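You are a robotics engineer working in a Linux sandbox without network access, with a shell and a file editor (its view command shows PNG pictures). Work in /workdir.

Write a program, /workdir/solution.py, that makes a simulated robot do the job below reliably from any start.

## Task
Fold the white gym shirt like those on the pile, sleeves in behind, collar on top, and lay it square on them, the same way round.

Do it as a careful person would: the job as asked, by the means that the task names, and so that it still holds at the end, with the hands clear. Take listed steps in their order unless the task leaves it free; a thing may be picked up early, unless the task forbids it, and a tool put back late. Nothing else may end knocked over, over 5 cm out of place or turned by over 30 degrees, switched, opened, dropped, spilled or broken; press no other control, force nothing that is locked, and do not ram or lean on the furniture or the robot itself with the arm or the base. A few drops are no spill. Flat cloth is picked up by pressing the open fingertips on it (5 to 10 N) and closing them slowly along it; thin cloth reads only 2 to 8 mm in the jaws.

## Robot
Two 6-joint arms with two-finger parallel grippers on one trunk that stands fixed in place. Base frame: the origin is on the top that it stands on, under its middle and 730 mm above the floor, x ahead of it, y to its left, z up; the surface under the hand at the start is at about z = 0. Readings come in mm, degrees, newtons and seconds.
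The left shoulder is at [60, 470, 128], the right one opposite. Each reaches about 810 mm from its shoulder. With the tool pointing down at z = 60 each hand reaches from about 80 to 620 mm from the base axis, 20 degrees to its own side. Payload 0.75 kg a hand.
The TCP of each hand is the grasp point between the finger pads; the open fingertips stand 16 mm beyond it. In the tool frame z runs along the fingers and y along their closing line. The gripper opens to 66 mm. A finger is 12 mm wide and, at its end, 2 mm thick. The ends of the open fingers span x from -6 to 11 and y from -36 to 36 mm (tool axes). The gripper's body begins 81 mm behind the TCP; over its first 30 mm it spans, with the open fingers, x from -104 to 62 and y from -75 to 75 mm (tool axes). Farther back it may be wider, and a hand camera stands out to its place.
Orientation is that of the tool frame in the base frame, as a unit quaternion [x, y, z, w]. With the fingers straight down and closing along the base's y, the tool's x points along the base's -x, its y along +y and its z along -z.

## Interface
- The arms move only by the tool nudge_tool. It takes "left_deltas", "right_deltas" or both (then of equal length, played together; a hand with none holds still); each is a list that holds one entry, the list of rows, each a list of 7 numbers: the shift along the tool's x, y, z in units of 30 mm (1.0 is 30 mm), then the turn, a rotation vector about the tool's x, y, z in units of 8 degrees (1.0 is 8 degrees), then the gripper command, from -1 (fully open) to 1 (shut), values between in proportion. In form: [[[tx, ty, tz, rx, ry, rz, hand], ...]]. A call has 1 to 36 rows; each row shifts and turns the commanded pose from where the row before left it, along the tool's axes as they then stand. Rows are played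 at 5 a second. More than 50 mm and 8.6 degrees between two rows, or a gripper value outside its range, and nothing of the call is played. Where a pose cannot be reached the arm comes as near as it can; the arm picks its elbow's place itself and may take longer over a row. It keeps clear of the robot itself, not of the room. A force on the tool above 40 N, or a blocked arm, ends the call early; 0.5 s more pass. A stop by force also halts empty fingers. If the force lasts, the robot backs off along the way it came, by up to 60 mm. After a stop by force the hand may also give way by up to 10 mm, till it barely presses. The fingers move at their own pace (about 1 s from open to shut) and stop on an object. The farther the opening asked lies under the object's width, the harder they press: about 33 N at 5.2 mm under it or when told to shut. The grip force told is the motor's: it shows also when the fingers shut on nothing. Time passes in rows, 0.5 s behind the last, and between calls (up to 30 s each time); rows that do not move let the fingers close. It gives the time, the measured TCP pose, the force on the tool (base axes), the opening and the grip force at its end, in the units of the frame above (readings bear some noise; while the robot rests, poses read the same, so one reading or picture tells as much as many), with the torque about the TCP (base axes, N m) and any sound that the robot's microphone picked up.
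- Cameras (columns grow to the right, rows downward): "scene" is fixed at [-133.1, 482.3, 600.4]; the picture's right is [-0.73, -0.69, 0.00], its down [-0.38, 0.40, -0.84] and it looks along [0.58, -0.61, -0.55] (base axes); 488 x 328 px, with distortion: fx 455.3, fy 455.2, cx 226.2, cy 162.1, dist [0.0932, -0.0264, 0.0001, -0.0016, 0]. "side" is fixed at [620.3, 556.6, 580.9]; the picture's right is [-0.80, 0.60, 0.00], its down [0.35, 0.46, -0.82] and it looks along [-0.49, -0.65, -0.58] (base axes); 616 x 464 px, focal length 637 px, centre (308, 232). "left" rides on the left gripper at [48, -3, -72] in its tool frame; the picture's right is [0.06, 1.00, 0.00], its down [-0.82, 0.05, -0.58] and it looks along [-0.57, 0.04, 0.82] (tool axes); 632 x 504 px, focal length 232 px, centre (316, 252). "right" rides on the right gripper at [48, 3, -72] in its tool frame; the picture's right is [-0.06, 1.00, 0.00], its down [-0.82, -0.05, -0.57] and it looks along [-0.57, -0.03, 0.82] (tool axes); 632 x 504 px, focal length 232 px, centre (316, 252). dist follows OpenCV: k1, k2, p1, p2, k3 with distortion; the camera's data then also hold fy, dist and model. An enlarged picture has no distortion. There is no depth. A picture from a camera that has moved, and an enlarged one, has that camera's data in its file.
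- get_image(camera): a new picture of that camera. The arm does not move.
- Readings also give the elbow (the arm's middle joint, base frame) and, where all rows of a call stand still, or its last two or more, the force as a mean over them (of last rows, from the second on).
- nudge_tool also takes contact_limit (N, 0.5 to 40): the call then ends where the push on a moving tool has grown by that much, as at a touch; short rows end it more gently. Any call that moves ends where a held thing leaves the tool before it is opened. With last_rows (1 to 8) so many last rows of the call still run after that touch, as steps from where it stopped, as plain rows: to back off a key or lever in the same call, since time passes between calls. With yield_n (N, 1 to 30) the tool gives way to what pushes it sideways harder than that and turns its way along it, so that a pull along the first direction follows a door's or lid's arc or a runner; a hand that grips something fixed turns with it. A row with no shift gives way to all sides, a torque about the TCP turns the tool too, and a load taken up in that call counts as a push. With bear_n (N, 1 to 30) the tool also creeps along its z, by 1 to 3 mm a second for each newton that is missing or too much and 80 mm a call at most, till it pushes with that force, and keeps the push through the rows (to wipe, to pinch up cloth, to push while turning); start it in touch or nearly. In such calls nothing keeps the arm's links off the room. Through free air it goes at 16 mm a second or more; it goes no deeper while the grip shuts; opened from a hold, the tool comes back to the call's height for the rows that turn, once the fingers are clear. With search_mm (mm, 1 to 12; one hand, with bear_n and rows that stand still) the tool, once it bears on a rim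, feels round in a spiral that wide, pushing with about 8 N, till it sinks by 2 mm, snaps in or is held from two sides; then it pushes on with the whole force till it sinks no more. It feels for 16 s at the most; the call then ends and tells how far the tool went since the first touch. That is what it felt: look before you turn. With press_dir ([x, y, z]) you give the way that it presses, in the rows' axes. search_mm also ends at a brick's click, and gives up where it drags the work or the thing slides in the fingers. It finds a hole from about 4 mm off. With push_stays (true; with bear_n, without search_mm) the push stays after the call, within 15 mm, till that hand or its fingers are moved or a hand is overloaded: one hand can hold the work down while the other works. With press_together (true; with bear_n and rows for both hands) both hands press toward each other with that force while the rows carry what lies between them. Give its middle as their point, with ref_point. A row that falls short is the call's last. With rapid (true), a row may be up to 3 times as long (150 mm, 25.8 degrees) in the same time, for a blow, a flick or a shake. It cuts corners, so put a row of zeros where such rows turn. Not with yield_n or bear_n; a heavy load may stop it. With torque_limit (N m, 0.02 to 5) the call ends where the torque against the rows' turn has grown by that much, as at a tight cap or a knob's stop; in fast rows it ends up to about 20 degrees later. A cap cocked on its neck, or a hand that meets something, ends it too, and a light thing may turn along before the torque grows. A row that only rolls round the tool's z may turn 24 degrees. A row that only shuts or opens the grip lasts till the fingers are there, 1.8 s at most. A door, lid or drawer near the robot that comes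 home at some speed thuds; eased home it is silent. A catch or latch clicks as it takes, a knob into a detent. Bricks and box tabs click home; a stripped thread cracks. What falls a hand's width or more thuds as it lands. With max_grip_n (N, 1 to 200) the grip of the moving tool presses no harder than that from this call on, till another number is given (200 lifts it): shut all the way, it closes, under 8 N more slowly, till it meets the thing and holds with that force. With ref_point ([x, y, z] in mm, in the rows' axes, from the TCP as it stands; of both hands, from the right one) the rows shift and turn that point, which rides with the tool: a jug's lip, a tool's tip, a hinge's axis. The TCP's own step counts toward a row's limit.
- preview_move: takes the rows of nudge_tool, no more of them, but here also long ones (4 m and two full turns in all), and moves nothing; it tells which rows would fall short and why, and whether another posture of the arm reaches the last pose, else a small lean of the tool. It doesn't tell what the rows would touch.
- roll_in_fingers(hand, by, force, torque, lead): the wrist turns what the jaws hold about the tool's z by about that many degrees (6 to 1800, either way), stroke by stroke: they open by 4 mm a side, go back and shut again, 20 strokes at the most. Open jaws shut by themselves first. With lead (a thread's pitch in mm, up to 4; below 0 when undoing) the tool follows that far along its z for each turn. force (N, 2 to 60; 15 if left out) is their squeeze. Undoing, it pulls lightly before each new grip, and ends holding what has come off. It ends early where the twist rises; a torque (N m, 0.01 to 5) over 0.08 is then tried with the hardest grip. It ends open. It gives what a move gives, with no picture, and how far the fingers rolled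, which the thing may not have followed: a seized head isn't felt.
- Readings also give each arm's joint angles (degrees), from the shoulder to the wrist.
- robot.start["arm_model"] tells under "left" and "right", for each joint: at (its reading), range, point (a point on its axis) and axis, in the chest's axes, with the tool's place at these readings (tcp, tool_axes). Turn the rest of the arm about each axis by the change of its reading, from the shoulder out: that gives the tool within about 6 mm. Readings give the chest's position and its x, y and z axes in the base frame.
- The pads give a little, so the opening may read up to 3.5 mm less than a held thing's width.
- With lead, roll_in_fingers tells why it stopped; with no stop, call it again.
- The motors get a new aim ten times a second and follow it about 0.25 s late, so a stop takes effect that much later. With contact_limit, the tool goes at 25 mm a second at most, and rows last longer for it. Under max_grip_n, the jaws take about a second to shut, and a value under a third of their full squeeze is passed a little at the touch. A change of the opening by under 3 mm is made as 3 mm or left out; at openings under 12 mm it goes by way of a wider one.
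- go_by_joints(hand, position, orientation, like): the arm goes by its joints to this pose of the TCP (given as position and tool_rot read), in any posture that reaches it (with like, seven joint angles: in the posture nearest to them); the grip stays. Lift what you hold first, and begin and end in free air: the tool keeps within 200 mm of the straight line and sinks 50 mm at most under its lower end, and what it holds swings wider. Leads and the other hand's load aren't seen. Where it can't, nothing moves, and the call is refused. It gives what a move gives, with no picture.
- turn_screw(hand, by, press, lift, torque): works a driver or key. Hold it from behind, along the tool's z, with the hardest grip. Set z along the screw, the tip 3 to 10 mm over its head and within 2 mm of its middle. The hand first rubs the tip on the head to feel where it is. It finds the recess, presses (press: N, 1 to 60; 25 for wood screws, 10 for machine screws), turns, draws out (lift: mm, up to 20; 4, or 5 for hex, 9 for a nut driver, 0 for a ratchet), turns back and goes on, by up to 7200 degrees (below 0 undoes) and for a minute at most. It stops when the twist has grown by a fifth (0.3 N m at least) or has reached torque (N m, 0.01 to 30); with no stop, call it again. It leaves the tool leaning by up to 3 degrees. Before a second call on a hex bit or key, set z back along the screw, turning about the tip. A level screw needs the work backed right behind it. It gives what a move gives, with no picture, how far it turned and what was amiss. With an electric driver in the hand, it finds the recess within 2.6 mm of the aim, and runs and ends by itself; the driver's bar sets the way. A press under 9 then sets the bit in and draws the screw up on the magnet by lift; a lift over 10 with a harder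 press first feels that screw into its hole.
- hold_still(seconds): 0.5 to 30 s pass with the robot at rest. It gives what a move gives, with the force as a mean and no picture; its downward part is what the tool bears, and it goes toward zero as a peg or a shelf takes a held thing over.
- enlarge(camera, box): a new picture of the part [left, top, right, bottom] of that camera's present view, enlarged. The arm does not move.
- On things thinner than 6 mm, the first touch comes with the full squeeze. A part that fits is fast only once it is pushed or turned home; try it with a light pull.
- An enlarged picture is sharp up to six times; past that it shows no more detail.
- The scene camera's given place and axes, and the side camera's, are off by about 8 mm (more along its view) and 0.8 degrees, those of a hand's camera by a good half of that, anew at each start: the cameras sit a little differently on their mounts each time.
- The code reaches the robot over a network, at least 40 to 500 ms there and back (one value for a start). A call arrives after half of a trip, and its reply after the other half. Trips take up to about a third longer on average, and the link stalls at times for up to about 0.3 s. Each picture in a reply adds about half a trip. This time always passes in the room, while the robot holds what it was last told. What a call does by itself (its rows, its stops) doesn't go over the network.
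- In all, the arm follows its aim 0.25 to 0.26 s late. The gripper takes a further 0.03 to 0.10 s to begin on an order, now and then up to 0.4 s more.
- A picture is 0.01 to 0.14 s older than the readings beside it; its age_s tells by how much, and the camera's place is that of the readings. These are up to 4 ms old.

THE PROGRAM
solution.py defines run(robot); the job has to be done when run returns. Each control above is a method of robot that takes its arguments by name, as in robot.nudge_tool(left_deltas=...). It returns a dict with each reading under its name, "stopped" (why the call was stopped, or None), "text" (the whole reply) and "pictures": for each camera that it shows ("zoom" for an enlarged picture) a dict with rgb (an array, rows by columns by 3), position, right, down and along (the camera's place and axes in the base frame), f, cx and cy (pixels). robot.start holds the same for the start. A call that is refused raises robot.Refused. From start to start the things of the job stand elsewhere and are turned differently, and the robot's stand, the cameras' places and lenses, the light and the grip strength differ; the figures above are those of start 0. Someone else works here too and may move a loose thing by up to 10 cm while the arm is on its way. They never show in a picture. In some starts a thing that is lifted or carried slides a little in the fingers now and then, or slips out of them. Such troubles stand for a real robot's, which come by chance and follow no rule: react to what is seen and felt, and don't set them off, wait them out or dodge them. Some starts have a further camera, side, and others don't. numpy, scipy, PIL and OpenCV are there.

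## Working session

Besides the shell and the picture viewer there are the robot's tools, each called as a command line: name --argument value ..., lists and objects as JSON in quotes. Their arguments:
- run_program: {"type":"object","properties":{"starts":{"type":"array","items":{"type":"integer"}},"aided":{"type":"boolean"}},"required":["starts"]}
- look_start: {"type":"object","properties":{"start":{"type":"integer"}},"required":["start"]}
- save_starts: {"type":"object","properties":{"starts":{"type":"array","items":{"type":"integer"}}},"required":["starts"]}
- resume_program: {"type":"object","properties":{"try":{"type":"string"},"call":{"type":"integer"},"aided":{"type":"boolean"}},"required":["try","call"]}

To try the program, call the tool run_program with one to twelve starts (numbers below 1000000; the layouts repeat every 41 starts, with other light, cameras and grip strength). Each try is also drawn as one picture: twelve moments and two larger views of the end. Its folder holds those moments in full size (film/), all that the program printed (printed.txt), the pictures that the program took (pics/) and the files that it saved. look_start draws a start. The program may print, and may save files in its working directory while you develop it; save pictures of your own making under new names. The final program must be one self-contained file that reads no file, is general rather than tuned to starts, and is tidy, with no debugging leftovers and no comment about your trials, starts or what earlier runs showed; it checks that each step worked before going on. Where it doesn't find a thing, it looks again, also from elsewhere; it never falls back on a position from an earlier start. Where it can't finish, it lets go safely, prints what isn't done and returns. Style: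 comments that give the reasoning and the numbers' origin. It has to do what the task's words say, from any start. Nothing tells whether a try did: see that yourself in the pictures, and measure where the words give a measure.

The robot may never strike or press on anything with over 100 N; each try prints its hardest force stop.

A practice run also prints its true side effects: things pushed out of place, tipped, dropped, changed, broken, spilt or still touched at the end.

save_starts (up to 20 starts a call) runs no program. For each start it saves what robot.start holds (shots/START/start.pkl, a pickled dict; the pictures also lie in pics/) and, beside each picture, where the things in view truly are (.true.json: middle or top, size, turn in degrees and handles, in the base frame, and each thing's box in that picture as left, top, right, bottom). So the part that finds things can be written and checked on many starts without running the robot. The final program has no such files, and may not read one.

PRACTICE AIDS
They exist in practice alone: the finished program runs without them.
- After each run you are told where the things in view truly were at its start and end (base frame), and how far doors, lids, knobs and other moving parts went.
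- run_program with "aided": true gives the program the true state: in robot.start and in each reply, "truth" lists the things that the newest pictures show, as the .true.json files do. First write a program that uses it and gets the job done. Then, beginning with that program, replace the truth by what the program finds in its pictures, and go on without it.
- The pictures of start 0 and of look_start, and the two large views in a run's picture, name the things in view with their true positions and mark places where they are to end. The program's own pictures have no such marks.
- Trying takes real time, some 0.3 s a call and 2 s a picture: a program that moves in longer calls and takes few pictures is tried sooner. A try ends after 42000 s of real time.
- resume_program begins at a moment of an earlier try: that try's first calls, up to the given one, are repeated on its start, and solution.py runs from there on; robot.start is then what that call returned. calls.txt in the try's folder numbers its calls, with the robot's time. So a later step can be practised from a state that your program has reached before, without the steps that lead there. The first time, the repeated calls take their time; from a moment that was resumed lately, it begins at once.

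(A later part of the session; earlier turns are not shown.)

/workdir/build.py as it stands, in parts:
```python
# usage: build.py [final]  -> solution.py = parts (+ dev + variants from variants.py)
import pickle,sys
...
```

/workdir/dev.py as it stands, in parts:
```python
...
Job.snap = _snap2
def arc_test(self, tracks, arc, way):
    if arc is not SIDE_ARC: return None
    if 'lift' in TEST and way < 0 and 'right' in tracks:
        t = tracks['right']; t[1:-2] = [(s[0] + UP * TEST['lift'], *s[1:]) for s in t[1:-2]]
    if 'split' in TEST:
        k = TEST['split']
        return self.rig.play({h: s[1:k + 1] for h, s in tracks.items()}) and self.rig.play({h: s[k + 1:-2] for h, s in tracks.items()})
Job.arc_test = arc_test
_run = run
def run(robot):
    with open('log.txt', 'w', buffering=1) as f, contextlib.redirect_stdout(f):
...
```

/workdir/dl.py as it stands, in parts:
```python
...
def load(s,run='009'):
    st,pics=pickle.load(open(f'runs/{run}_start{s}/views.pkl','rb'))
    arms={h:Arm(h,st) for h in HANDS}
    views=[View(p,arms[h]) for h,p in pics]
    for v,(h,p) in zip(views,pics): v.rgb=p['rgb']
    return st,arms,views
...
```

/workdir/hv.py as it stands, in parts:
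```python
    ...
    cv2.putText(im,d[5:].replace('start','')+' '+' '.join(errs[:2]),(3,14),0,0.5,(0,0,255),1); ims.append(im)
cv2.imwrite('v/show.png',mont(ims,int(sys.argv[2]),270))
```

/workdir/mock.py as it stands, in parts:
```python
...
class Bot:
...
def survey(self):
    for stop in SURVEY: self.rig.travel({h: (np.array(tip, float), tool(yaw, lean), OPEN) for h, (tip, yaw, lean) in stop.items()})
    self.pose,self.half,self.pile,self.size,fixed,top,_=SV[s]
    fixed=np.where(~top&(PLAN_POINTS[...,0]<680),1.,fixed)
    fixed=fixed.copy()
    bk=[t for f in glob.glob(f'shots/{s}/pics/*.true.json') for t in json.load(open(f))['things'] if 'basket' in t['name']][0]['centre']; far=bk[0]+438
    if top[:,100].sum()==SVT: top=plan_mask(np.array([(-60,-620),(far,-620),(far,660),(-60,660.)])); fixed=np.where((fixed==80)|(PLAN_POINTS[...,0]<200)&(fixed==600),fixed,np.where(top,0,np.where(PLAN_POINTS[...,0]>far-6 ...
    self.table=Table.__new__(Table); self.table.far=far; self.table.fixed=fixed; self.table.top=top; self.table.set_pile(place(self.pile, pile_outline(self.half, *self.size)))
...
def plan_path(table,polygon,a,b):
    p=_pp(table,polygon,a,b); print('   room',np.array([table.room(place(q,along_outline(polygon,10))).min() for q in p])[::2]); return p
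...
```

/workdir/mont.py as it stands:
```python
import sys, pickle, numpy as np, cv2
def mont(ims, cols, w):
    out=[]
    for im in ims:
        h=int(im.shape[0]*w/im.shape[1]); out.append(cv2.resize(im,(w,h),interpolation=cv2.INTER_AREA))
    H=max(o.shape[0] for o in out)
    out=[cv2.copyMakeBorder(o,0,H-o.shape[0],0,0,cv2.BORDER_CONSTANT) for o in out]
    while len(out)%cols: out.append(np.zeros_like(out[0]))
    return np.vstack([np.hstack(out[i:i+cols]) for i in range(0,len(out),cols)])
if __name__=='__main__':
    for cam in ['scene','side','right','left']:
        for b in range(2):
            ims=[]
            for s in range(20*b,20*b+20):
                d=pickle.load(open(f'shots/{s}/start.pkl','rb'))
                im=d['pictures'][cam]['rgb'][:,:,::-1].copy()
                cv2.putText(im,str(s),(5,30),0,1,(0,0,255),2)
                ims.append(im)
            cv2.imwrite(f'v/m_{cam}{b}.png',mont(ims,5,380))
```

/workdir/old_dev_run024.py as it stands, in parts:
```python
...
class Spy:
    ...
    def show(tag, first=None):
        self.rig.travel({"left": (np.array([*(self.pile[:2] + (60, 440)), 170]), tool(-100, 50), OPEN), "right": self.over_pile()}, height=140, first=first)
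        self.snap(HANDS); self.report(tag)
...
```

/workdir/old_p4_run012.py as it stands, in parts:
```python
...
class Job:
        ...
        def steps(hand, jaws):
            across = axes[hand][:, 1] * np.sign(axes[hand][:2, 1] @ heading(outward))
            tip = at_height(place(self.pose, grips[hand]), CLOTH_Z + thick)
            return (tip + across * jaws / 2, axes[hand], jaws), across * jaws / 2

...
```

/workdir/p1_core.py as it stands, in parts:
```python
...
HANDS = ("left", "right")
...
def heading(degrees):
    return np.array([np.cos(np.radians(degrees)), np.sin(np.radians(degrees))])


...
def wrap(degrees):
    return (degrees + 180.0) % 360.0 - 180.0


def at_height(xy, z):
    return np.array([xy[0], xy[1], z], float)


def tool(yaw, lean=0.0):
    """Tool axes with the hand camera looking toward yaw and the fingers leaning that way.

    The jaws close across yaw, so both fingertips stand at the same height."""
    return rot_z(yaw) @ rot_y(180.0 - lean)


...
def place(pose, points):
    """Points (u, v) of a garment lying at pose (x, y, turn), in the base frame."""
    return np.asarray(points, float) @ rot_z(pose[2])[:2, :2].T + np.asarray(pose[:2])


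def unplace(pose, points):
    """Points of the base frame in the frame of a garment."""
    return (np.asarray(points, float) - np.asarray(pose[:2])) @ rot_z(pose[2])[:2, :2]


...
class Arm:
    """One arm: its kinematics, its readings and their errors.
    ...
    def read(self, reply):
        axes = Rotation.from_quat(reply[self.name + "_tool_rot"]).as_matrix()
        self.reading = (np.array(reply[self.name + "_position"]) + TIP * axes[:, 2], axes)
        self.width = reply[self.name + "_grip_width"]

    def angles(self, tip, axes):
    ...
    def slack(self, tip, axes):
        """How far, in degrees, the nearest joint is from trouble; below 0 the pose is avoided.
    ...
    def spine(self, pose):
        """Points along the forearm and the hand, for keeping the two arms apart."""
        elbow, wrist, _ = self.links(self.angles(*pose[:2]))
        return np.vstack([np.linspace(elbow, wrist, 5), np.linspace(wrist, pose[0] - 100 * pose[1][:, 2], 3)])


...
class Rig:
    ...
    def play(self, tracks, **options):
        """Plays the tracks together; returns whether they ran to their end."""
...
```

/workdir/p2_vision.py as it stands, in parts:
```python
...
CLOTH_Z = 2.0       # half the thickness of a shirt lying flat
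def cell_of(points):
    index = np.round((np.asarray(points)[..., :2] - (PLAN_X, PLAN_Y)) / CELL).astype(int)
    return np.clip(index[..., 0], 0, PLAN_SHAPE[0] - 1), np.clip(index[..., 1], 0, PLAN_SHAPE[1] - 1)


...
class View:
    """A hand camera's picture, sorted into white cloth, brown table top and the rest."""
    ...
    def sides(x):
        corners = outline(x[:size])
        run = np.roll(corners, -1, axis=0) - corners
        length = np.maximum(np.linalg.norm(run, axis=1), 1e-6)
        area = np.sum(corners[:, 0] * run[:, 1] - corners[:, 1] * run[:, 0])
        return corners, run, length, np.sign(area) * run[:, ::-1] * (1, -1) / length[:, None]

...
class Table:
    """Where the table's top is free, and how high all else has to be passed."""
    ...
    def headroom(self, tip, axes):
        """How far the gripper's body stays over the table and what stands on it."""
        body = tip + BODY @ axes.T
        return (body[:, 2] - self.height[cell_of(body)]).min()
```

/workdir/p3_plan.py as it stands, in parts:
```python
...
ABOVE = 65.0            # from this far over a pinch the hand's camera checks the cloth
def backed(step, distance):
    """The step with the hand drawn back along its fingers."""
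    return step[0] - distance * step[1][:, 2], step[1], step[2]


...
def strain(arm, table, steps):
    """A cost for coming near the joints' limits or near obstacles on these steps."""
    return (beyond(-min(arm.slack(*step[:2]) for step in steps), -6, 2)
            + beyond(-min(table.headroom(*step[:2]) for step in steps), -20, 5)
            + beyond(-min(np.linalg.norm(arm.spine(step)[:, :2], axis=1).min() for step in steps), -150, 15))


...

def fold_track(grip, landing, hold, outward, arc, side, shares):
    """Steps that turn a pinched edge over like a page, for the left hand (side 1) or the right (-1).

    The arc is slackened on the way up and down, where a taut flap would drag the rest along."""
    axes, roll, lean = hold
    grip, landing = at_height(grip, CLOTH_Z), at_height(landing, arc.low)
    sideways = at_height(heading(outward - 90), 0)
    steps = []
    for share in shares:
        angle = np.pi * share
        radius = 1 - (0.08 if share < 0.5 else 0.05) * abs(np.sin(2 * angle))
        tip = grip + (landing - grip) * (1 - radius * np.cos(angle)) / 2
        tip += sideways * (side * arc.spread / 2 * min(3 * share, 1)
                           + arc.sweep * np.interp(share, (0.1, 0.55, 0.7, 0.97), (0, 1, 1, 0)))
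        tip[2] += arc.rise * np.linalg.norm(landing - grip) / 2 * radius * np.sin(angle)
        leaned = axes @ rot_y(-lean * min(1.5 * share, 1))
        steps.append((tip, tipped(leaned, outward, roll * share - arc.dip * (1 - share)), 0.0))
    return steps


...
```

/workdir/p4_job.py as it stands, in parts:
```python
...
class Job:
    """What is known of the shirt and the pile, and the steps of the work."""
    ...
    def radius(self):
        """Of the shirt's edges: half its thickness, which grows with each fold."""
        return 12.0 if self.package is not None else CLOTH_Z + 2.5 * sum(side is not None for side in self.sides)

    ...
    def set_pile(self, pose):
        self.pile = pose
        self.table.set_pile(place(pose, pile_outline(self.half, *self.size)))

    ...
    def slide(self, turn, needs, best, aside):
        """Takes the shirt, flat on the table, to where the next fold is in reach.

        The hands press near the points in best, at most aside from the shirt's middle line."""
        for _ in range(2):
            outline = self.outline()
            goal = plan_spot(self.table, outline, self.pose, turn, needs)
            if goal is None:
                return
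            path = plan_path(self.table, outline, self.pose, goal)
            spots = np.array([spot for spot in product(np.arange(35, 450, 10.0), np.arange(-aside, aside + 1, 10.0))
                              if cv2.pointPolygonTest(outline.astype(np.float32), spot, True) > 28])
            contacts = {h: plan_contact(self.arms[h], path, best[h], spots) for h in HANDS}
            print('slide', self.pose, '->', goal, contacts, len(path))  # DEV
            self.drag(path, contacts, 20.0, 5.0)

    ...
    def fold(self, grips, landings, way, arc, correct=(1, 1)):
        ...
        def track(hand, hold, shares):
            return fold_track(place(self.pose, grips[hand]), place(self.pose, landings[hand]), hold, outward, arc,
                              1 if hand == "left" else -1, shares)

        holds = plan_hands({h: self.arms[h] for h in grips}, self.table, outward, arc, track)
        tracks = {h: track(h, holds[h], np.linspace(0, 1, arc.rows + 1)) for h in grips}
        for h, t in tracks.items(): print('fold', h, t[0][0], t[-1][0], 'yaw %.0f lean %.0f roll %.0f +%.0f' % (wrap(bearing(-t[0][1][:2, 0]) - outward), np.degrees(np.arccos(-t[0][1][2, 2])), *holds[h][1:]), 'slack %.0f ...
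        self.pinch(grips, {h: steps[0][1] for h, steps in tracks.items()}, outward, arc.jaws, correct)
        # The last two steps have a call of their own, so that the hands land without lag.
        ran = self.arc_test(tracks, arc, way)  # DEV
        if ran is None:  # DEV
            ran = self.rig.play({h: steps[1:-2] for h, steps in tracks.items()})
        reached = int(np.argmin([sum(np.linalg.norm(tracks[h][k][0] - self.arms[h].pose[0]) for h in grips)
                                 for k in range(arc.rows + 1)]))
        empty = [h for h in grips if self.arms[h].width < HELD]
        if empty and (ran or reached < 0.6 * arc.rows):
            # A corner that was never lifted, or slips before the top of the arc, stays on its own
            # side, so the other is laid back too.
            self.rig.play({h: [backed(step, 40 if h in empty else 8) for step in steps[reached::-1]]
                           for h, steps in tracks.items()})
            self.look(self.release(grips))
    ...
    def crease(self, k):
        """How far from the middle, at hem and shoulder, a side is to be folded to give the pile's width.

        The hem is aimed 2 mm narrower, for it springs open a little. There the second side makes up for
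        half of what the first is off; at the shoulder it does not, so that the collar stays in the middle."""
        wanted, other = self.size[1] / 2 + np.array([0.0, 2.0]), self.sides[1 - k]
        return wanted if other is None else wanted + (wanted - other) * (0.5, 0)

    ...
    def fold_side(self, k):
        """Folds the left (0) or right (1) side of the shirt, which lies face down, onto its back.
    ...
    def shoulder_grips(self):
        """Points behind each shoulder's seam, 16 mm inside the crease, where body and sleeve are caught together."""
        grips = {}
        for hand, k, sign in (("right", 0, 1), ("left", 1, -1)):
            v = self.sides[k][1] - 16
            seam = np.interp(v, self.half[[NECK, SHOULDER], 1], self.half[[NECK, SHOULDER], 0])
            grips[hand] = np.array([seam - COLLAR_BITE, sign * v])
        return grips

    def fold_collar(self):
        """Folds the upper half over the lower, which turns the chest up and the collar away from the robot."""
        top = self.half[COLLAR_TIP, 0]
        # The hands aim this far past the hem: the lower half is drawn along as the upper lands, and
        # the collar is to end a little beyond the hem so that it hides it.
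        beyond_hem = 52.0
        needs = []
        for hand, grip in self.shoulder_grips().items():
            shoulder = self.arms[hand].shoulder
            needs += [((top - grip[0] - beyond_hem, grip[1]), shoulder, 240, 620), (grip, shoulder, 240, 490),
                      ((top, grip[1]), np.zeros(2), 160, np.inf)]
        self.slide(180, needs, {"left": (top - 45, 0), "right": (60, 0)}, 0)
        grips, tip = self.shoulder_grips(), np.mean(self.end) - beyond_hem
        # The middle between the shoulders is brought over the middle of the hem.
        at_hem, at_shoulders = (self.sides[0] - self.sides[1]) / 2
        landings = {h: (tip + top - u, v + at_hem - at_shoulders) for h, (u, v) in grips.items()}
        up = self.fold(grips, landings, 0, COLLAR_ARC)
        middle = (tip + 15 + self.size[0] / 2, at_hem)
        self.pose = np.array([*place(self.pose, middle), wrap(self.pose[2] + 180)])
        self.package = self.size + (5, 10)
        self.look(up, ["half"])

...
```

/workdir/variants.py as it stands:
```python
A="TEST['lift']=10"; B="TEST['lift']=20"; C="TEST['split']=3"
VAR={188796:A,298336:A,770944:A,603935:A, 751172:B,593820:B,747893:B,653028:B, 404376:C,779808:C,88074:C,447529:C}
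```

```bash
cd /workdir; cat > t18.py <<'E'
import sys,pickle,glob,re,io,contextlib
exec(''.join(open(f).read() for f in ('p1_core.py','p2_vision.py','p3_plan.py','p4_job.py')))
np.set_printoptions(precision=0,suppress=True,linewidth=200)
class Stop(Exception): pass
def plan_hands(arms,table,outward,arc,track):
    for h,side in (('left',90),('right',-90)):
        arm=arms[h]; print(h,arm.ranges.T)
        for skew,lean,add in product((0,15,-15),(10,20,28),(10,20,30)):
            yaw=outward+side+skew; steps=track(h,(tool(yaw,lean),0,add),np.linspace(0,1,5))
            pinch=(steps[0][0]+at_height(heading(outward)*arc.jaws/2,0),*steps[0][1:]); steps=[backed(pinch,ABOVE),pinch,*steps,backed(steps[-1],45)]
            sl=np.array([arm.slack(*s[:2]) for s in steps]); k=sl.argmin()
            print(skew,lean,add,sl,'q',arm.angles(*steps[k][:2]),'head %.0f post %.0f strain %.1f'%(min(table.headroom(*s[:2]) for s in steps),min(np.linalg.norm(arm.spine(s)[:,:2],axis=1).min() for s in steps),strain(arm,table,steps)))
        break
    raise Stop
Job.slide=lambda *a:None
d=sys.argv[1]
st,err,pics=pickle.load(open(f'{d}/views.pkl','rb'))
J=[p for p in pics if p[0]==int(sys.argv[2])][0][3]
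j=Job.__new__(Job); j.arms={h:Arm(h,st) for h in HANDS}
for h in HANDS: j.arms[h].errors=err[h]
views=[View(dict(p[2],rgb=cv2.imdecode(p[2]['rgb'],1)),j.arms[p[1]]) for p in pics[:12]]
j.table=Table(views,[a.shoulder for a in j.arms.values()]); j.package=None
for k in J: setattr(j,k,J[k])
j.set_pile(j.pile); print(j.table.far)
try: j.fold_collar()
except Stop: pass
E
python3 t18.py runs/056_start188796 62; grep -h -A30 "^slide.* 1[78][05]\. *\]" runs/047_*/log.txt runs/054_*/log.txt runs/056_*/log.txt | grep "^measure" | python3 -c "
import sys,re,numpy as np
r=[]
for l in sys.stdin:
    a,b=[np.array(x.split(),float) for x in re.findall(r'\[([^\]]*)\]',l)]; d=b[:3]-a[:3]; d[2]=(d[2]+180)%360-180; r.append(d)
r=np.array(r); print(len(r),r.mean(0),r.std(0))"
```

```text
760.0
left [[-175.  -93.   -9. -175. -105. -175.]
 [ 175.   81.  167.  175.  126.  175.]]
0 10 10 [ 34.  22.  22.  36.  51.  18. -33. -35.] q [-28.  77.   0. -18.  95.  63.] head 66 post 206 strain 410.4
0 10 20 [34. 22. 22. 32. 45. 28. -9. -6.] q [-26.  77.  11. -28.  81.  70.] head 60 post 206 strain 52.7
0 10 30 [34. 22. 22. 29. 40. 30.  7. 10.] q [-24.  71.  27. -40.  72.  80.] head 43 post 206 strain 0.0
0 20 10 [21.  9. 10. 27. 43. 28. -9. -6.] q [-26.  77.  11. -28.  81.  70.] head 52 post 218 strain 52.7
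0 20 20 [21.  9. 10. 24. 39. 30.  7. 10.] q [-24.  71.  27. -40.  72.  80.] head 43 post 218 strain 0.0
0 20 30 [21.  9. 10. 21. 37. 30.  9. 13.] q [-21.  70.  34. -52.  68.  90.] head 26 post 218 strain 0.0
0 28 10 [12. -0.  2. 21. 39. 30.  5.  8.] q [-69.  15. 126. -36.  16.  59.] head 40 post 228 strain 9.5
0 28 20 [12. -0.  2. 19. 37. 30.  9. 14.] q [-69.  15. 126. -36.  16.  59.] head 29 post 228 strain 9.5
0 28 30 [12. -0.  2. 18. 37. 30.  8. 13.] q [-69.  15. 126. -36.  16.  59.] head 12 post 228 strain 11.9
15 10 10 [33. 21. 21. 34. 46. 26. -8. -6.] q [-30.  75.  11. -15.  81.  50.] head 65 post 202 strain 50.8
15 10 20 [33. 21. 21. 29. 38. 34. 13. 19.] q [-28.  65.  34. -26.  64.  60.] head 60 post 202 strain 0.0
15 10 30 [33. 21. 21. 24. 30. 36. 17. 24.] q [-25.  61.  46. -40.  54.  73.] head 43 post 202 strain 0.0
15 20 10 [19.  6.  7. 21. 35. 34. 13. 19.] q [-75.  16. 121.   3.  22.   2.] head 51 post 212 strain 0.0
15 20 20 [19.  6.  7. 17. 28. 36. 17. 24.] q [-75.  16. 121.   3.  22.   2.] head 43 post 212 strain 0.0
15 20 30 [19.  6.  7. 12. 23. 31. 19. 25.] q [-75.  16. 121.   3.  22.   2.] head 26 post 212 strain 0.0
15 28 10 [ 7. -6. -5. 12. 28. 36. 17. 23.] q [-74.  14. 127.   1.  10.   5.] head 39 post 219 strain 36.1
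15 28 20 [ 7. -6. -5.  8. 23. 32. 19. 25.] q [-74.  14. 127.   1.  10.   5.] head 29 post 219 strain 36.1
15 28 30 [ 7. -6. -5.  5. 21. 32. 18. 24.] q [-74.  14. 127.   1.  10.   5.] head 12 post 219 strain 38.6
-15 10 10 [ 35.  23.  24.  40.  48.   5. -51. -56.] q [-27.  77.   0. -20.  99.  78.] head 67 post 209 strain 971.6
-15 10 20 [ 35.  23.  24.  37.  49.  13. -44. -48.] q [-24.  79.   0. -30.  97.  81.] head 60 post 209 strain 730.0
-15 10 30 [ 35.  23.  24.  35.  50.  19. -39. -42.] q [-20.  81.   0. -40.  96.  84.] head 43 post 209 strain 573.1
-15 20 10 [ 26.  14.  15.  34.  50.  13. -44. -48.] q [-24.  79.   0. -30.  97.  81.] head 53 post 223 strain 730.0
-15 20 20 [ 26.  14.  15.  32.  50.  19. -39. -42.] q [-20.  81.   0. -40.  96.  84.] head 43 post 223 strain 573.1
-15 20 30 [ 26.  14.  15.  31.  50.  21. -36. -38.] q [-17.  84.   0. -50.  95.  87.] head 26 post 223 strain 486.7
-15 28 10 [ 21.   9.  11.  31.  50.  18. -40. -43.] q [-21.  81.   0. -38.  96.  83.] head 41 post 235 strain 598.5
-15 28 20 [ 21.   9.  11.  31.  50.  21. -36. -39.] q [-18.  84.   0. -48.  95.  86.] head 29 post 235 strain 498.9
-15 28 30 [ 21.   9.  11.  31.  49.  19. -35. -37.] q [-15.  87.   0. -58.  95.  89.] head 12 post 235 strain 463.7
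36 [ -2.19722222 -11.84722222  -3.18055556] [2.21578756 4.68345113 0.8662882 ]
```

```bash
cd /workdir; sed -i "s/for h,side in (('left',90),('right',-90)):/for h,side in (('right',-90),):/; s/product((0,15,-15),(10,20,28),(10,20,30))/product((0,15,-15),(10,20),(0,10,20))/" t18.py; python3 t18.py runs/056_start188796 62;  grep -n "def hand_gap" -B12 -A14 p*.py; grep -n "def headroom" -A14 p*.py; grep -n "^BODY" -B4 -A6 p*.py
```

```text
760.0
right [[-175.  -93.   -9. -175. -105. -175.]
 [ 175.   81.  167.  175.  126.  175.]]
0 10 0 [ 41.  31.  31.  46.  36. -22. -52. -56.] q [ 35.  76.   0.   8.  97. -49.] head -435 post 147 strain 9246.8
0 10 10 [ 41.  31.  31.  41.  45.  13. -28. -28.] q [ 33.  81.   0.  16.  87. -52.] head -435 post 147 strain 8568.2
0 10 20 [41. 31. 31. 36. 43. 27.  5.  9.] q [ 30.  70.  24.  26.  70. -61.] head -435 post 147 strain 8274.4
0 20 0 [ 25.  16.  16.  32.  46.  13. -28. -28.] q [ 33.  81.   0.  16.  87. -52.] head -467 post 152 strain 9795.9
0 20 10 [25. 16. 16. 27. 41. 27.  5.  9.] q [ 30.  70.  24.  26.  70. -61.] head -467 post 152 strain 9502.0
0 20 20 [25. 16. 16. 22. 33. 32. 13. 20.] q [ 28.  65.  38.  39.  60. -73.] head -467 post 152 strain 9501.5
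15 10 0 [ 42.  32.  32.  48.  34. -30. -60. -66.] q [ 34.  76.   0.   9.  99. -64.] head -499 post 152 strain 12075.5
15 10 10 [ 42.  32.  32.  43.  41.  -0. -45. -48.] q [ 31.  77.   0.  19.  95. -67.] head -499 post 152 strain 11491.6
15 10 20 [ 42.  32.  32.  39.  45.  14. -31. -31.] q [ 29.  82.   0.  28.  88. -70.] head -499 post 152 strain 11118.7
15 20 0 [ 28.  18.  19.  36.  43.  -0. -45. -48.] q [ 31.  77.   0.  19.  95. -67.] head 11 post 160 strain 721.6
15 20 10 [ 28.  18.  19.  33.  46.  14. -31. -31.] q [ 29.  82.   0.  28.  88. -70.] head 11 post 160 strain 348.8
15 20 20 [ 28.  18.  19.  29.  44.  23. -18.  -9.] q [ 26.  83.   2.  39.  84. -75.] head 11 post 160 strain 144.6
-15 10 0 [ 41.  31.  31.  45.  38.  -8. -46. -49.] q [ 36.  76.   0.   6.  96. -34.] head 23 post 137 strain 745.5
-15 10 10 [41. 31. 31. 40. 46. 20. -5. -1.] q [ 34.  73.  15.  12.  76. -38.] head 23 post 137 strain 32.5
-15 10 20 [41. 31. 31. 34. 38. 33. 16. 23.] q [ 32.  63.  39.  22.  57. -47.] head 23 post 137 strain 0.8
-15 20 0 [26. 17. 17. 31. 45. 20. -5. -1.] q [ 34.  73.  15.  12.  76. -38.] head -435 post 143 strain 8297.5
-15 20 10 [26. 17. 17. 25. 34. 33. 16. 23.] q [ 32.  63.  39.  22.  57. -47.] head -435 post 143 strain 8265.8
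-15 20 20 [26. 17. 17. 19. 24. 28. 20. 28.] q [ 79.  29. 100. -11.  31.  17.] head -435 post 143 strain 8265.8
p3_plan.py-94-
p3_plan.py-95-    Beyond its upright reach the hand leans outward; each degree gains it 3.4 mm."""
p3_plan.py-96-    points = np.array([place(pose, spot + creep * share) for pose, share in zip(path, np.linspace(0, 1, len(path)))])
p3_plan.py-97-    out = points - arm.shoulder[:2]
p3_plan.py-98-    azimuths = np.array([bearing(o) for o in out])
p3_plan.py-99-    turns = np.array([pose[2] for pose in path])
p3_plan.py-100-    lacking = np.maximum(np.linalg.norm(out, axis=1) - UPRIGHT_REACH, 0)
p3_plan.py-101-    yaws = turns + np.average(azimuths - turns, weights=lacking + 5)
p3_plan.py-102-    leans = np.minimum(lacking / 3.4 / np.maximum(np.cos(np.radians(yaws - azimuths)), 0.5), 40)
p3_plan.py-103-    return [(at_height(p, z), tool(yaw, lean), opening) for p, yaw, lean in zip(points, yaws, leans)]
p3_plan.py-104-
p3_plan.py-105-
p3_plan.py:106:def hand_gap(a, b):
p3_plan.py-107-    """The gap between the bodies of the two grippers, along the line from one to the other."""
p3_plan.py-108-    way = (b[0] - a[0]) / np.linalg.norm(b[0] - a[0])
p3_plan.py-109-    return (b[0] @ way + (BODY @ b[1].T @ way).min()) - (a[0] @ way + (BODY @ a[1].T @ way).max())
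p3_plan.py-110-
p3_plan.py-111-
p3_plan.py-112-def strain(arm, table, steps):
p3_plan.py-113-    """A cost for coming near the joints' limits or near obstacles on these steps."""
p3_plan.py-114-    return (beyond(-min(arm.slack(*step[:2]) for step in steps), -6, 2)
p3_plan.py-115-            + beyond(-min(table.headroom(*step[:2]) for step in steps), -20, 5)
p3_plan.py-116-            + beyond(-min(np.linalg.norm(arm.spine(step)[:, :2], axis=1).min() for step in steps), -150, 15))
p3_plan.py-117-
p3_plan.py-118-
p3_plan.py-119-def plan_hands(arms, table, outward, arc, track):
p3_plan.py-120-    """For each hand how to hold it in a fold whose pinch closes about along the bearing outward.
p2_vision.py:340:    def headroom(self, tip, axes):
p2_vision.py-341-        """How far the gripper's body stays over the table and what stands on it."""
p2_vision.py-342-        body = tip + BODY @ axes.T
p2_vision.py-343-        return (body[:, 2] - self.height[cell_of(body)]).min()
p1_core.py-23-MAX_ROWS = 36
p1_core.py-24-# Points of the gripper's body in tool axes from the fingertips: the spans that are given for its
p1_core.py-25-# first 30 mm (the jaws' rail along y, a bracket either way along x), the wrist behind it,
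p1_core.py-26-# and the rim of the camera, 15 mm from its lens.
p1_core.py:27:BODY = np.array([(x, side * y, z) for x, y in ((-104, 35), (-45, 75), (45, 75), (62, 30))
p1_core.py-28-                 for side in (-1, 0, 1) for z in (-97, -127)]
p1_core.py-29-                + [(x, y, -216) for x in (-45, 45) for y in (-45, 45)]
p1_core.py-30-                + [(62, y, -77) for y in (-18, 18)], float)
p1_core.py-31-
p1_core.py-32-TRAVEL_Z = 110.0                # fingertips cross the table this high, over baskets and piles
p1_core.py-33-
```

```bash
cd /workdir; sed -n '/^class Table/,/^def /p' p2_vision.py | head -75; cat > t19.py <<'E'
import sys,pickle,glob
exec(''.join(open(f).read() for f in ('p1_core.py','p2_vision.py')))
from mont import mont
ims=[]
for d in sorted(glob.glob('runs/056_*')):
    st,err,pics=pickle.load(open(f'{d}/views.pkl','rb')); arms={h:Arm(h,st) for h in HANDS}
    for h in HANDS: arms[h].errors=err[h]
    views=[View(dict(p[2],rgb=cv2.imdecode(p[2]['rgb'],1)),arms[p[1]]) for p in pics[:12]]
    t=Table(views,[a.shoulder for a in arms.values()])
    g=np.stack(np.meshgrid(np.arange(250,-100,-1.5),np.arange(250,-250,-1.5),indexing='ij'),-1)
    h=t.fixed[cell_of(g)]; im=np.dstack([np.where(h>300,255,np.where(h>0,120,0))]*3).astype(np.uint8)
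    cv2.circle(im,(167,167),int(55/1.5),(0,0,255),1); cv2.circle(im,(167,167),int(100/1.5),(0,255,0),1); cv2.putText(im,d[14:],(3,14),0,0.5,(0,255,255),1); ims.append(im)
cv2.imwrite('v/show.png',mont(ims,4,334))
E
python3 t19.py
```

```text
class Table:
    """Where the table's top is free, and how high all else has to be passed."""

    # The post at the origin and the arms' feet, with their radii as the pictures show them.
    POST, FOOT = 55.0, 110.0
    THING = 80.0        # pictures from above give no heights: other things count as high as a basket
    TALL = 600.0        # the post, and the wall that the table's far edge stands against
    DROP = 1.0          # past its other edges a hand may go, but no cloth

    def __init__(self, views, shoulders):
        wood = votes(views, 0.0)[1] > 0.5
        labels, count = ndimage.label(ndimage.binary_opening(wood, np.ones((5, 5))))
        largest = labels == 1 + np.argmax(np.bincount(labels.ravel(), minlength=count + 2)[1:])
        corners = np.vstack([PLAN_POINTS[largest]] + [(PLAN_X, s[1]) for s in shoulders])
        self.top = plan_mask(cv2.convexHull(corners.astype(np.float32))[:, 0])
        self.fixed = np.where(self.top, 0.0, self.DROP)
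        self.far = corners[:, 0].max()
        self.fixed[~self.top & (PLAN_POINTS[..., 0] > self.far - 60)] = self.TALL
        self.fixed[ndimage.binary_opening((sum(view.plan(view.thing, 0.0) for view in views) > 0.5) & ~wood,
                                          np.ones((3, 3)))] = self.THING
        self.fixed[np.linalg.norm(PLAN_POINTS, axis=2) < self.POST] = self.TALL
        for shoulder in shoulders:
            self.fixed[np.linalg.norm(PLAN_POINTS - shoulder[:2], axis=2) < self.FOOT] = self.THING
        self.set_pile(None)

    def set_pile(self, polygon):
        self.height = self.fixed if polygon is None else np.where(plan_mask(polygon), PILE_TOP, self.fixed)
        free = self.height == 0
        self.distance = CELL * (ndimage.distance_transform_edt(free) - ndimage.distance_transform_edt(~free))
        self.height = ndimage.maximum_filter(self.height, 7)

    def room(self, points):
        """Distance to the nearest obstacle; below 0 inside one."""
        return self.distance[cell_of(points)]

    def headroom(self, tip, axes):
        """How far the gripper's body stays over the table and what stands on it."""
        body = tip + BODY @ axes.T
        return (body[:, 2] - self.height[cell_of(body)]).min()
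```

View /workdir/v/show.png

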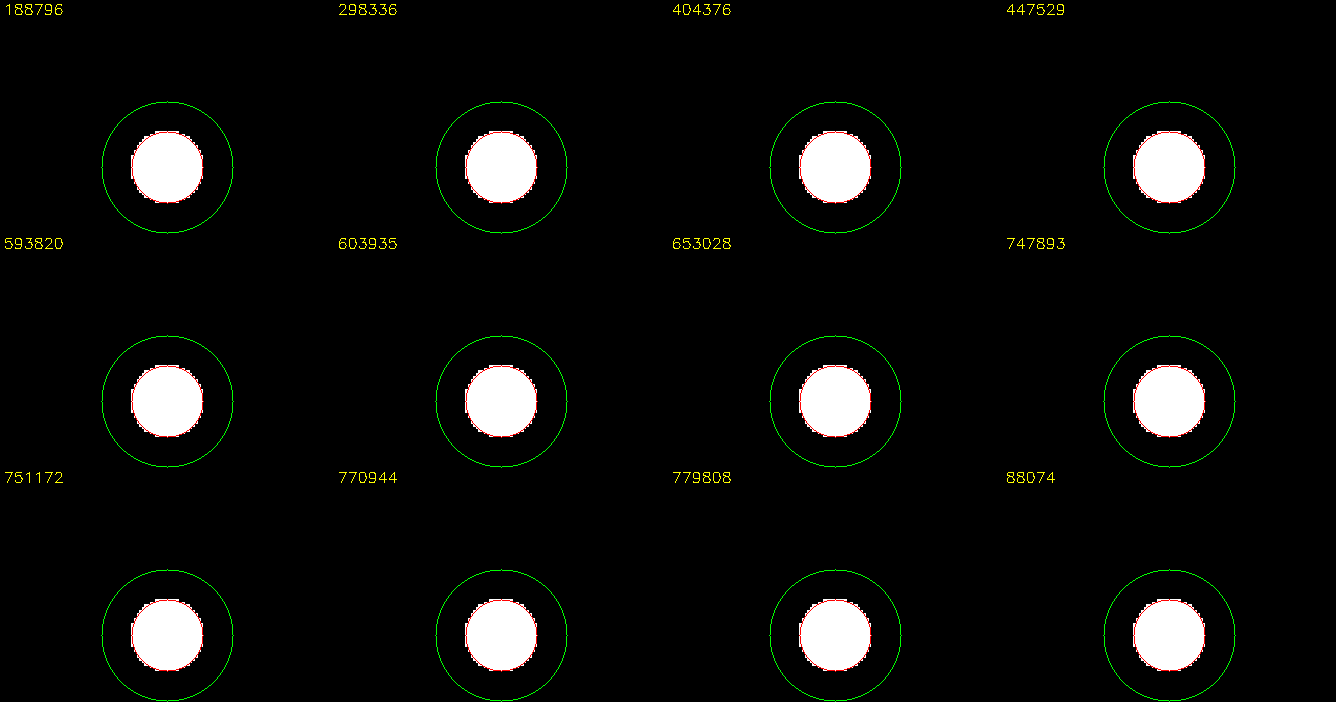

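```bash
cd /workdir; sed -n 70,100p mock.py; sed -n 1,21p p3_plan.py; sed -n 74,92p p3_plan.py
```

```text
Job.shove=shove; Job.arc_test=lambda *a:None
Job.look_at_pile=lap; Job.overhang=lambda s,v,side,*a:2. if side else -10.; Job.strays=lambda s,k:{}; Job.report=lambda *a:None
top_shift=lambda *a:0.; Job.trail=lambda *a:0.; Job.survey=survey; Job.snap=lambda self,h:[FV()]; Job.measure=lambda *a:True; Job.dev=lambda *a:None; Job.offsets=lambda s,p,r:{h:np.zeros(2) for h in p}
_pp=plan_path
def plan_path(table,polygon,a,b):
    p=_pp(table,polygon,a,b); print('   room',np.array([table.room(place(q,along_outline(polygon,10))).min() for q in p])[::2]); return p
V=len(sys.argv)>2 and sys.argv[2]=='v'
for s in (map(int,sys.argv[1].split(',')) if len(sys.argv)>1 else range(40)):
    print('==',s); b=Bot(pickle.load(open(f'shots/{s}/start.pkl','rb'))); t=time.process_time(); run(b); print('cpu %.1f sim %.0f'%(time.process_time()-t,b.t))


# ---------------------------------------------------------------- planning

MARGIN = 25.0           # cloth is kept this far from other things where there is room
FRONT = 85.0            # and this far ahead of the post and the arms' feet
UPRIGHT_REACH = 555.0   # up to this far from its shoulder a hand works upright with the elbow well bent
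MOVED = 160.0           # a thing is sought this far round its last place: 10 cm and a margin
ABOVE = 65.0            # from this far over a pinch the hand's camera checks the cloth


def backed(step, distance):
    """The step with the hand drawn back along its fingers."""
    return step[0] - distance * step[1][:, 2], step[1], step[2]


def across(axes, outward):
    """The jaws' line of closing, from the inner finger to the one that lies toward the bearing outward."""
    return axes[:, 1] * np.sign(axes[:2, 1] @ heading(outward))


        cost += (np.linalg.norm(bulges, axis=1) / 150) ** 2 + 0.1 * abs(delay)
        options.append((cost.min(), cost.argmin(), delay))
    _, index, delay = min(options)
    # At 4 degrees and 18 mm a row the cloth is dragged at about 0.1 m/s, too slowly to billow.
    rows = int(np.clip(max(abs(turn) / 4, (np.linalg.norm(b - a) + np.linalg.norm(bulges[index])) / 18), 4, 30))
    middles, turns = poses(np.linspace(0, 1, rows + 1), bulges[index], delay)
    return [np.array([*place((*m, t), -middle), t]) for m, t in zip(middles, turns)]


def plan_contact(arm, path, best, spots):
    """The spot, as near as may be to the best one, by which a hand can drag a garment along a path."""
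    ways = np.array([place(pose, spots) for pose in path])
    distance = np.linalg.norm(ways - arm.shoulder[:2], axis=2)
    post = np.linalg.norm(np.linspace(arm.shoulder[:2], ways, 15), axis=3).min((0, 1))
    return spots[np.argmin(beyond(distance.max(0), UPRIGHT_REACH, 60) + beyond(-distance.min(0), -240, 20)
                           + beyond(-post, -150, 5) + (((spots - best) / (30, 80)) ** 2).sum(1))]


def drag_track(arm, path, spot, creep, z, opening):
```

```bash
cd /workdir; python3 - <<'E'
s=open('p4_job.py').read()
s=s.replace('''        ran = self.arc_test(tracks, arc, way)  # DEV
        if ran is None:  # DEV
            ran = self.rig.play({h: steps[1:-2] for h, steps in tracks.items()})
''','''        ran = self.rig.play({h: steps[1:-2] for h, steps in tracks.items()})
''')
s=s.replace('''            return fold_track(place(self.pose, grips[hand]), place(self.pose, landings[hand]), hold, outward, arc,
                              1 if hand == "left" else -1, shares)
''','''            return fold_track(self.arms[hand], place(self.pose, grips[hand]), place(self.pose, landings[hand]), hold,
                              outward, arc, shares)
''')
s=s.replace('''                return
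            path = plan_path(self.table, outline, self.pose, goal)
''','''                return
            # Layers roll under the fingertips: a turn falls short by 0.5 % for each mm of the edges' radius.
            middle, over = unplace(self.pose, self.middle()), goal[2] + 0.005 * self.radius * wrap(goal[2] - self.pose[2])
            goal = np.array([*place((*place(goal, middle), over), -middle), over])
            path = plan_path(self.table, outline, self.pose, goal)
''')
open('p4_job.py','w').write(s)
s=open('p3_plan.py').read()
s=s.replace('''def fold_track(grip, landing, hold, outward, arc, side, shares):
    """Steps that turn a pinched edge over like a page, for the left hand (side 1) or the right (-1).
''','''def fold_track(arm, grip, landing, hold, outward, arc, shares):
    """Steps that turn a pinched edge over like a page.
''')
s=s.replace('''    axes, roll, lean = hold
    grip, landing = at_height(grip, CLOTH_Z), at_height(landing, arc.low)
    sideways = at_height(heading(outward - 90), 0)
''','''    axes, roll, lean = hold
    # After pressing, a stretched arm runs well under its track, which would pleat a short flap.
    short = np.linalg.norm(landing - grip) < 150
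    sag = np.interp(np.linalg.norm(grip - arm.shoulder[:2]), (420, 600), (0, 20)) if short else 0.0
    grip, landing = at_height(grip, CLOTH_Z), at_height(landing, arc.low)
    sideways, side = at_height(heading(outward - 90), 0), np.sign(arm.shoulder[1])
''')
s=s.replace('''        tip[2] += arc.rise * np.linalg.norm(landing - grip) / 2 * radius * np.sin(angle)
''','''        tip[2] += arc.rise * np.linalg.norm(landing - grip) / 2 * radius * np.sin(angle) + sag * (0 < share < 0.9)
''')
open('p3_plan.py','w').write(s)
d=open('dev.py').read()
i=d.index('def arc_test'); j=d.index('_run = run\n'); open('dev.py','w').write(d[:i]+d[j:])
open('variants.py','w').write('VAR={}\n')
E
cat > t20.py <<'E'
# collar-fold holds over all layouts with the slide's bias and noise
import sys,re
src=open('mock.py').read(); exec(src[:src.index('_pp=plan_path')]); V=False
rng=np.random.default_rng(1); BIAS=float(sys.argv[1])
class Stop(Exception): pass
_drag=Job.drag
def drag(self,path,contacts,*a):
    start=self.pose; self.pose=path[-1]; m=unplace(self.pose,self.middle()); t=self.pose[2]-BIAS*self.radius*wrap(self.pose[2]-start[2])
    self.pose=np.array([*place((*place(self.pose,m),t),-m),t])+(-2,0,0)
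Job.drag=drag
_fold=Job.fold; RES=[]
def pinch(self,*a,**k): raise Stop
Job.pinch=pinch
def turn_in(self,k,g,c): self.sides[k]=self.crease(k)
Job.turn_in=turn_in; Job.look=lambda *a,**k:None
_slide=Job.slide
for s in range(40):
    b=Bot(pickle.load(open(f'shots/{s}/start.pkl','rb'))); j=Job(b); b.job=j; f=io.StringIO()
    with contextlib.redirect_stdout(f):
        Job.slide=_slide; j.survey(); j.fold_side(1); j.fold_side(0)
        try: j.fold_collar()
        except Stop: pass
    pose=j.pose.copy(); Job.slide=lambda *a:None; out=[]
    for k in range(4):
        j.pose=pose+rng.normal(0,(2.5,5,0.9)); j.sides=[np.array([95,89.])+rng.normal(0,(4,3.4)),np.array([96,93.])+rng.normal(0,(4,3.7))]; j.end=np.array([14,8.]); f=io.StringIO()
        with contextlib.redirect_stdout(f):
            try: j.fold_collar()
            except Stop: pass
        m=re.findall(r'yaw (\S+) lean (\S+) roll 0 \+(\S+) slack (\S+) head (\S+)',f.getvalue())
        out.append('%s/%s%s'%(m[0][1],m[1][1],'' if min(int(m[0][3]),int(m[1][3]))>1 and min(int(m[0][4]),int(m[1][4]))>5 else '!'+str([x[3:] for x in m]))); RES.append(max(int(m[0][1]),int(m[1][1])))
    print(s,pose,j.pile,out,flush=True)
print('over 21:',np.mean(np.array(RES)>21))
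E
python3 t20.py 0.005
```

```text
0 [570.  -0. 180.] [ 324. -340.   -3.] ['20/20', '20/20', '20/20', '20/20']
1 [570.  -0. 180.] [ 404. -403.   15.] ['20/20', '20/20', '20/20', '20/20']
2 [570.  -0. 180.] [ 218. -269.   -2.] ['20/20', '20/20', '20/20', '20/20']
3 [578.  -0. 180.] [ 320. -446.   -8.] ['20/20', '20/20', '20/20', '20/20']
4 [570.  -0. 180.] [ 276. -285.   -8.] ['20/20', '20/20', '20/20', '20/20']
5 [570.  -0. 180.] [ 331. -371.   -6.] ['20/20', '20/20', "28/20![('1', '40'), ('10', '52')]", '20/20']
6 [570.  -0. 180.] [ 395. -409.   14.] ['20/20', '20/20', '20/20', '20/20']
7 [570.  -0. 180.] [ 291. -322.  -25.] ['20/20', '20/20', '20/20', '20/20']
8 [570.  -0. 180.] [ 275. -315.   17.] ['20/20', '20/20', '20/20', '20/20']
9 [570.  -0. 180.] [ 370. -293.   -6.] ['20/20', '20/20', '20/20', '20/20']
10 [578.  -0. 180.] [ 244. -241.  -18.] ['20/20', '20/20', '20/20', '20/20']
11 [570.  -0. 180.] [ 178. -245.   -4.] ['20/20', '20/20', '20/20', '20/20']
12 [570.  -0. 180.] [ 268. -233.    9.] ['28/20', '20/20', '20/20', '20/20']
13 [570.  -0. 180.] [ 295. -388.   -8.] ['20/20', '20/20', '20/20', '20/20']
14 [578.  -0. 180.] [ 244. -242.   23.] ['20/20', '20/20', '20/20', '20/20']
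15 [570.  -0. 180.] [ 331. -289.   16.] ['20/20', '20/20', '20/20', '20/20']
16 [570.  -0. 180.] [ 279. -260.   13.] ['20/20', '20/20', '20/20', '20/20']
17 [570.  -0. 180.] [ 143. -262.   -7.] ['20/20', '20/20', '20/20', '20/20']
18 [570.  -0. 180.] [ 363. -354.    4.] ['20/20', '20/20', '20/20', '20/20']
19 [570.  -0. 180.] [ 211. -263.  -14.] ['20/20', '20/20', '20/20', '20/20']
20 [570.  -0. 180.] [ 274. -377.   11.] ['20/20', '20/20', '20/20', '20/20']
21 [570.  -0. 180.] [ 298. -245.  -10.] ['19/20', '20/20', '20/20', '28/20']
22 [570.  -0. 180.] [ 310. -362.    2.] ['20/20', '20/20', '20/20', '20/20']
23 [570.  -0. 180.] [ 322. -308.  -28.] ['20/20', '20/20', '20/20', '20/20']
24 [570.  -0. 180.] [ 431. -309.  -12.] ['20/20', '20/20', '20/20', '20/20']
25 [570.  -0. 180.] [ 321. -415.  -18.] ['19/20', '20/20', '20/20', '20/20']
26 [578.  -0. 180.] [ 391. -355.   -9.] ['20/20', '20/20', '20/20', '20/20']
27 [570.  -0. 180.] [ 315. -386.   10.] ['20/20', '20/20', '20/20', '20/20']
28 [570.  -0. 180.] [ 211. -249.   13.] ['20/20', '20/20', '20/20', '20/20']
29 [578.  -0. 180.] [ 400. -398.   28.] ['20/20', '20/20', '20/20', '20/20']
30 [570.  -0. 180.] [ 337. -442.  -22.] ['20/20', '20/20', '20/20', '20/20']
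31 [570.  -0. 180.] [ 396. -267.  -18.] ['20/20', '20/20', '20/20', '20/20']
32 [578.  24. 180.] [ 172. -196.  -28.] ['20/20', '11/20', "28/20![('3', '-2'), ('10', '52')]", '20/20']
33 [570.  -0. 180.] [ 288. -297.    9.] ['20/20', '20/20', '20/20', '20/20']
34 [586.  32. 175.] [ 212. -170.   22.] ['20/20', '20/20', "10/28![('-6', '26'), ('4', '40')]", "28/20![('5', '-2'), ('4', '52')]"]
35 [570.  -0. 180.] [ 386. -349.    7.] ['20/20', '20/20', '20/20', '20/20']
36 [570.  -0. 180.] [ 214. -237.   28.] ['20/20', '20/20', '20/20', '20/20']
37 [570.  -0. 180.] [ 191. -239.   -8.] ['20/20', '20/20', '20/20', '20/20']
38 [570.  -0. 180.] [ 287. -295.   -5.] ['20/20', '20/20', '20/20', '20/20']
39 [570.  -0. 180.] [ 321. -321.   -2.] ['20/20', '20/20', '20/20', '20/20']
over 21: 0.0375
```

```bash
cd /workdir; python3 - <<'E'
s=open('p4_job.py').read()
s=s.replace('''        """Points behind each shoulder's seam, 16 mm inside the crease, where body and sleeve are caught together."""
        grips = {}
        for hand, k, sign in (("right", 0, 1), ("left", 1, -1)):
            v = self.sides[k][1] - 16
''','''        """Points behind each shoulder's seam, 16 mm inside the crease, where body and sleeve are caught together.

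        On narrow shoulders they lie further out, for the two grippers' bodies need 150 mm between them."""
        grips = {}
        for hand, k, sign in (("right", 0, 1), ("left", 1, -1)):
            v = np.clip(75, self.sides[k][1] - 16, self.sides[k][1] - 11)
''')
s=s.replace("((top, grip[1]), np.zeros(2), 160, np.inf)]","((top, grip[1]), np.zeros(2), POSTD, np.inf)]")
open('p4_job.py','w').write(s)
s=open('t20.py').read()
s=s.replace("BIAS=float(sys.argv[1])","BIAS=0.005; POSTD=float(sys.argv[1])").replace("for s in range(40):","for s in (5,12,17,21,32,34,37):").replace("range(4)","range(14)").replace("self.sides[k]=self.crease(k)","self.sides[k]=self.crease(k); self.end=np.array([7.,7])")
open('t20.py','w').write(s)
E
python3 t20.py 160 > /tmp/a.txt & python3 t20.py 175 > /tmp/b.txt; wait; cat /tmp/a.txt /tmp/b.txt | tr -d "'"
```

```text
5 [570.  -0. 180.] [ 331. -371.   -6.] [20/20, 20/20, 20/20, 20/20, 20/20, 20/20, 20/20, 20/20, 20/20, 20/20, 20/20, 20/20, 20/20, 20/20]
12 [570.  -0. 180.] [ 268. -233.    9.] [20/20, 20/20, 20/20, 20/20, 20/20, 20/20, 20/20, 20/20, 20/20, 20/20, 20/20, 20/20, 20/20, 20/20]
17 [570.  -0. 180.] [ 143. -262.   -7.] [20/20, 20/20, 20/20, 20/20, 20/20, 20/20, 20/20, 20/20, 20/20, 20/20, 20/20, 20/20, 20/20, 20/20]
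21 [570.  -0. 180.] [ 298. -245.  -10.] [20/20, 20/20, 20/20, 20/20, 20/20, 20/20, 20/20, 20/20, 20/20, 20/20, 20/20, 20/20, 20/20, 20/20]
32 [578.  32. 180.] [ 172. -196.  -28.] [20/20, 20/20, 21/20, 20/20, 20/20, 20/20, 20/20, 20/20, 21/20, 20/20, 20/20, 20/20, 20/20, 20/20]
34 [586.  32. 175.] [ 212. -170.   22.] ["10/20![(-0, 24), (5, 52)]", 10/20, "10/20![(-1, 26), (9, 43)]", "10/20![(-3, 46), (9, 43)]", 20/20, "28/20![(5, -2), (10, 43)]", "28/20![(5, -2), (6, 52)]", 20/20, 20/20, "28/20![(5, -2), (7, 52)]", 20/20, 20/21, 10/20, 20/20]
37 [570.  -0. 180.] [ 191. -239.   -8.] [19/20, 20/20, 20/20, 20/20, 20/20, 20/20, 20/20, 20/20, 20/20, 20/20, 20/20, 20/20, 20/20, 20/20]
over 21: 0.030612244897959183
5 [586.  -0. 180.] [ 331. -371.   -6.] [20/20, 20/20, 20/20, 20/20, 20/20, 20/20, 20/20, 20/20, 20/20, 20/20, 20/20, 20/20, 20/20, 20/20]
12 [586.  -0. 180.] [ 268. -233.    9.] [20/20, 20/20, 20/20, 20/20, 20/20, 20/20, 20/20, 20/20, 21/20, 20/20, 20/20, 20/20, 20/20, 20/20]
17 [586.  -0. 180.] [ 143. -262.   -7.] [20/20, 20/20, 20/20, 20/20, 20/20, 20/20, 20/20, 20/20, 20/20, 20/20, 20/20, 20/20, 20/20, 20/20]
21 [586.  -0. 180.] [ 298. -245.  -10.] [20/20, 21/20, 20/20, 21/20, 20/20, 20/20, 20/20, 21/20, 21/20, 20/20, 21/20, 21/20, 20/20, 21/20]
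32 [586.  24. 180.] [ 172. -196.  -28.] [20/20, 20/20, 21/20, 20/20, 20/20, 20/20, 20/20, 21/20, 21/20, 21/20, 20/20, 20/20, 20/20, 21/20]
34 [594.  32. 175.] [ 212. -170.   22.] [20/20, 20/20, 20/20, 20/20, 20/20, 20/20, 20/20, 20/20, 20/21, 20/20, 20/20, 20/21, 20/21, 20/20]
37 [586.  -0. 180.] [ 191. -239.   -8.] [20/20, 20/20, 20/20, 20/20, 20/20, 20/20, 20/20, 20/20, 20/20, 20/20, 20/20, 20/20, 20/20, 20/20]
over 21: 0.0
```

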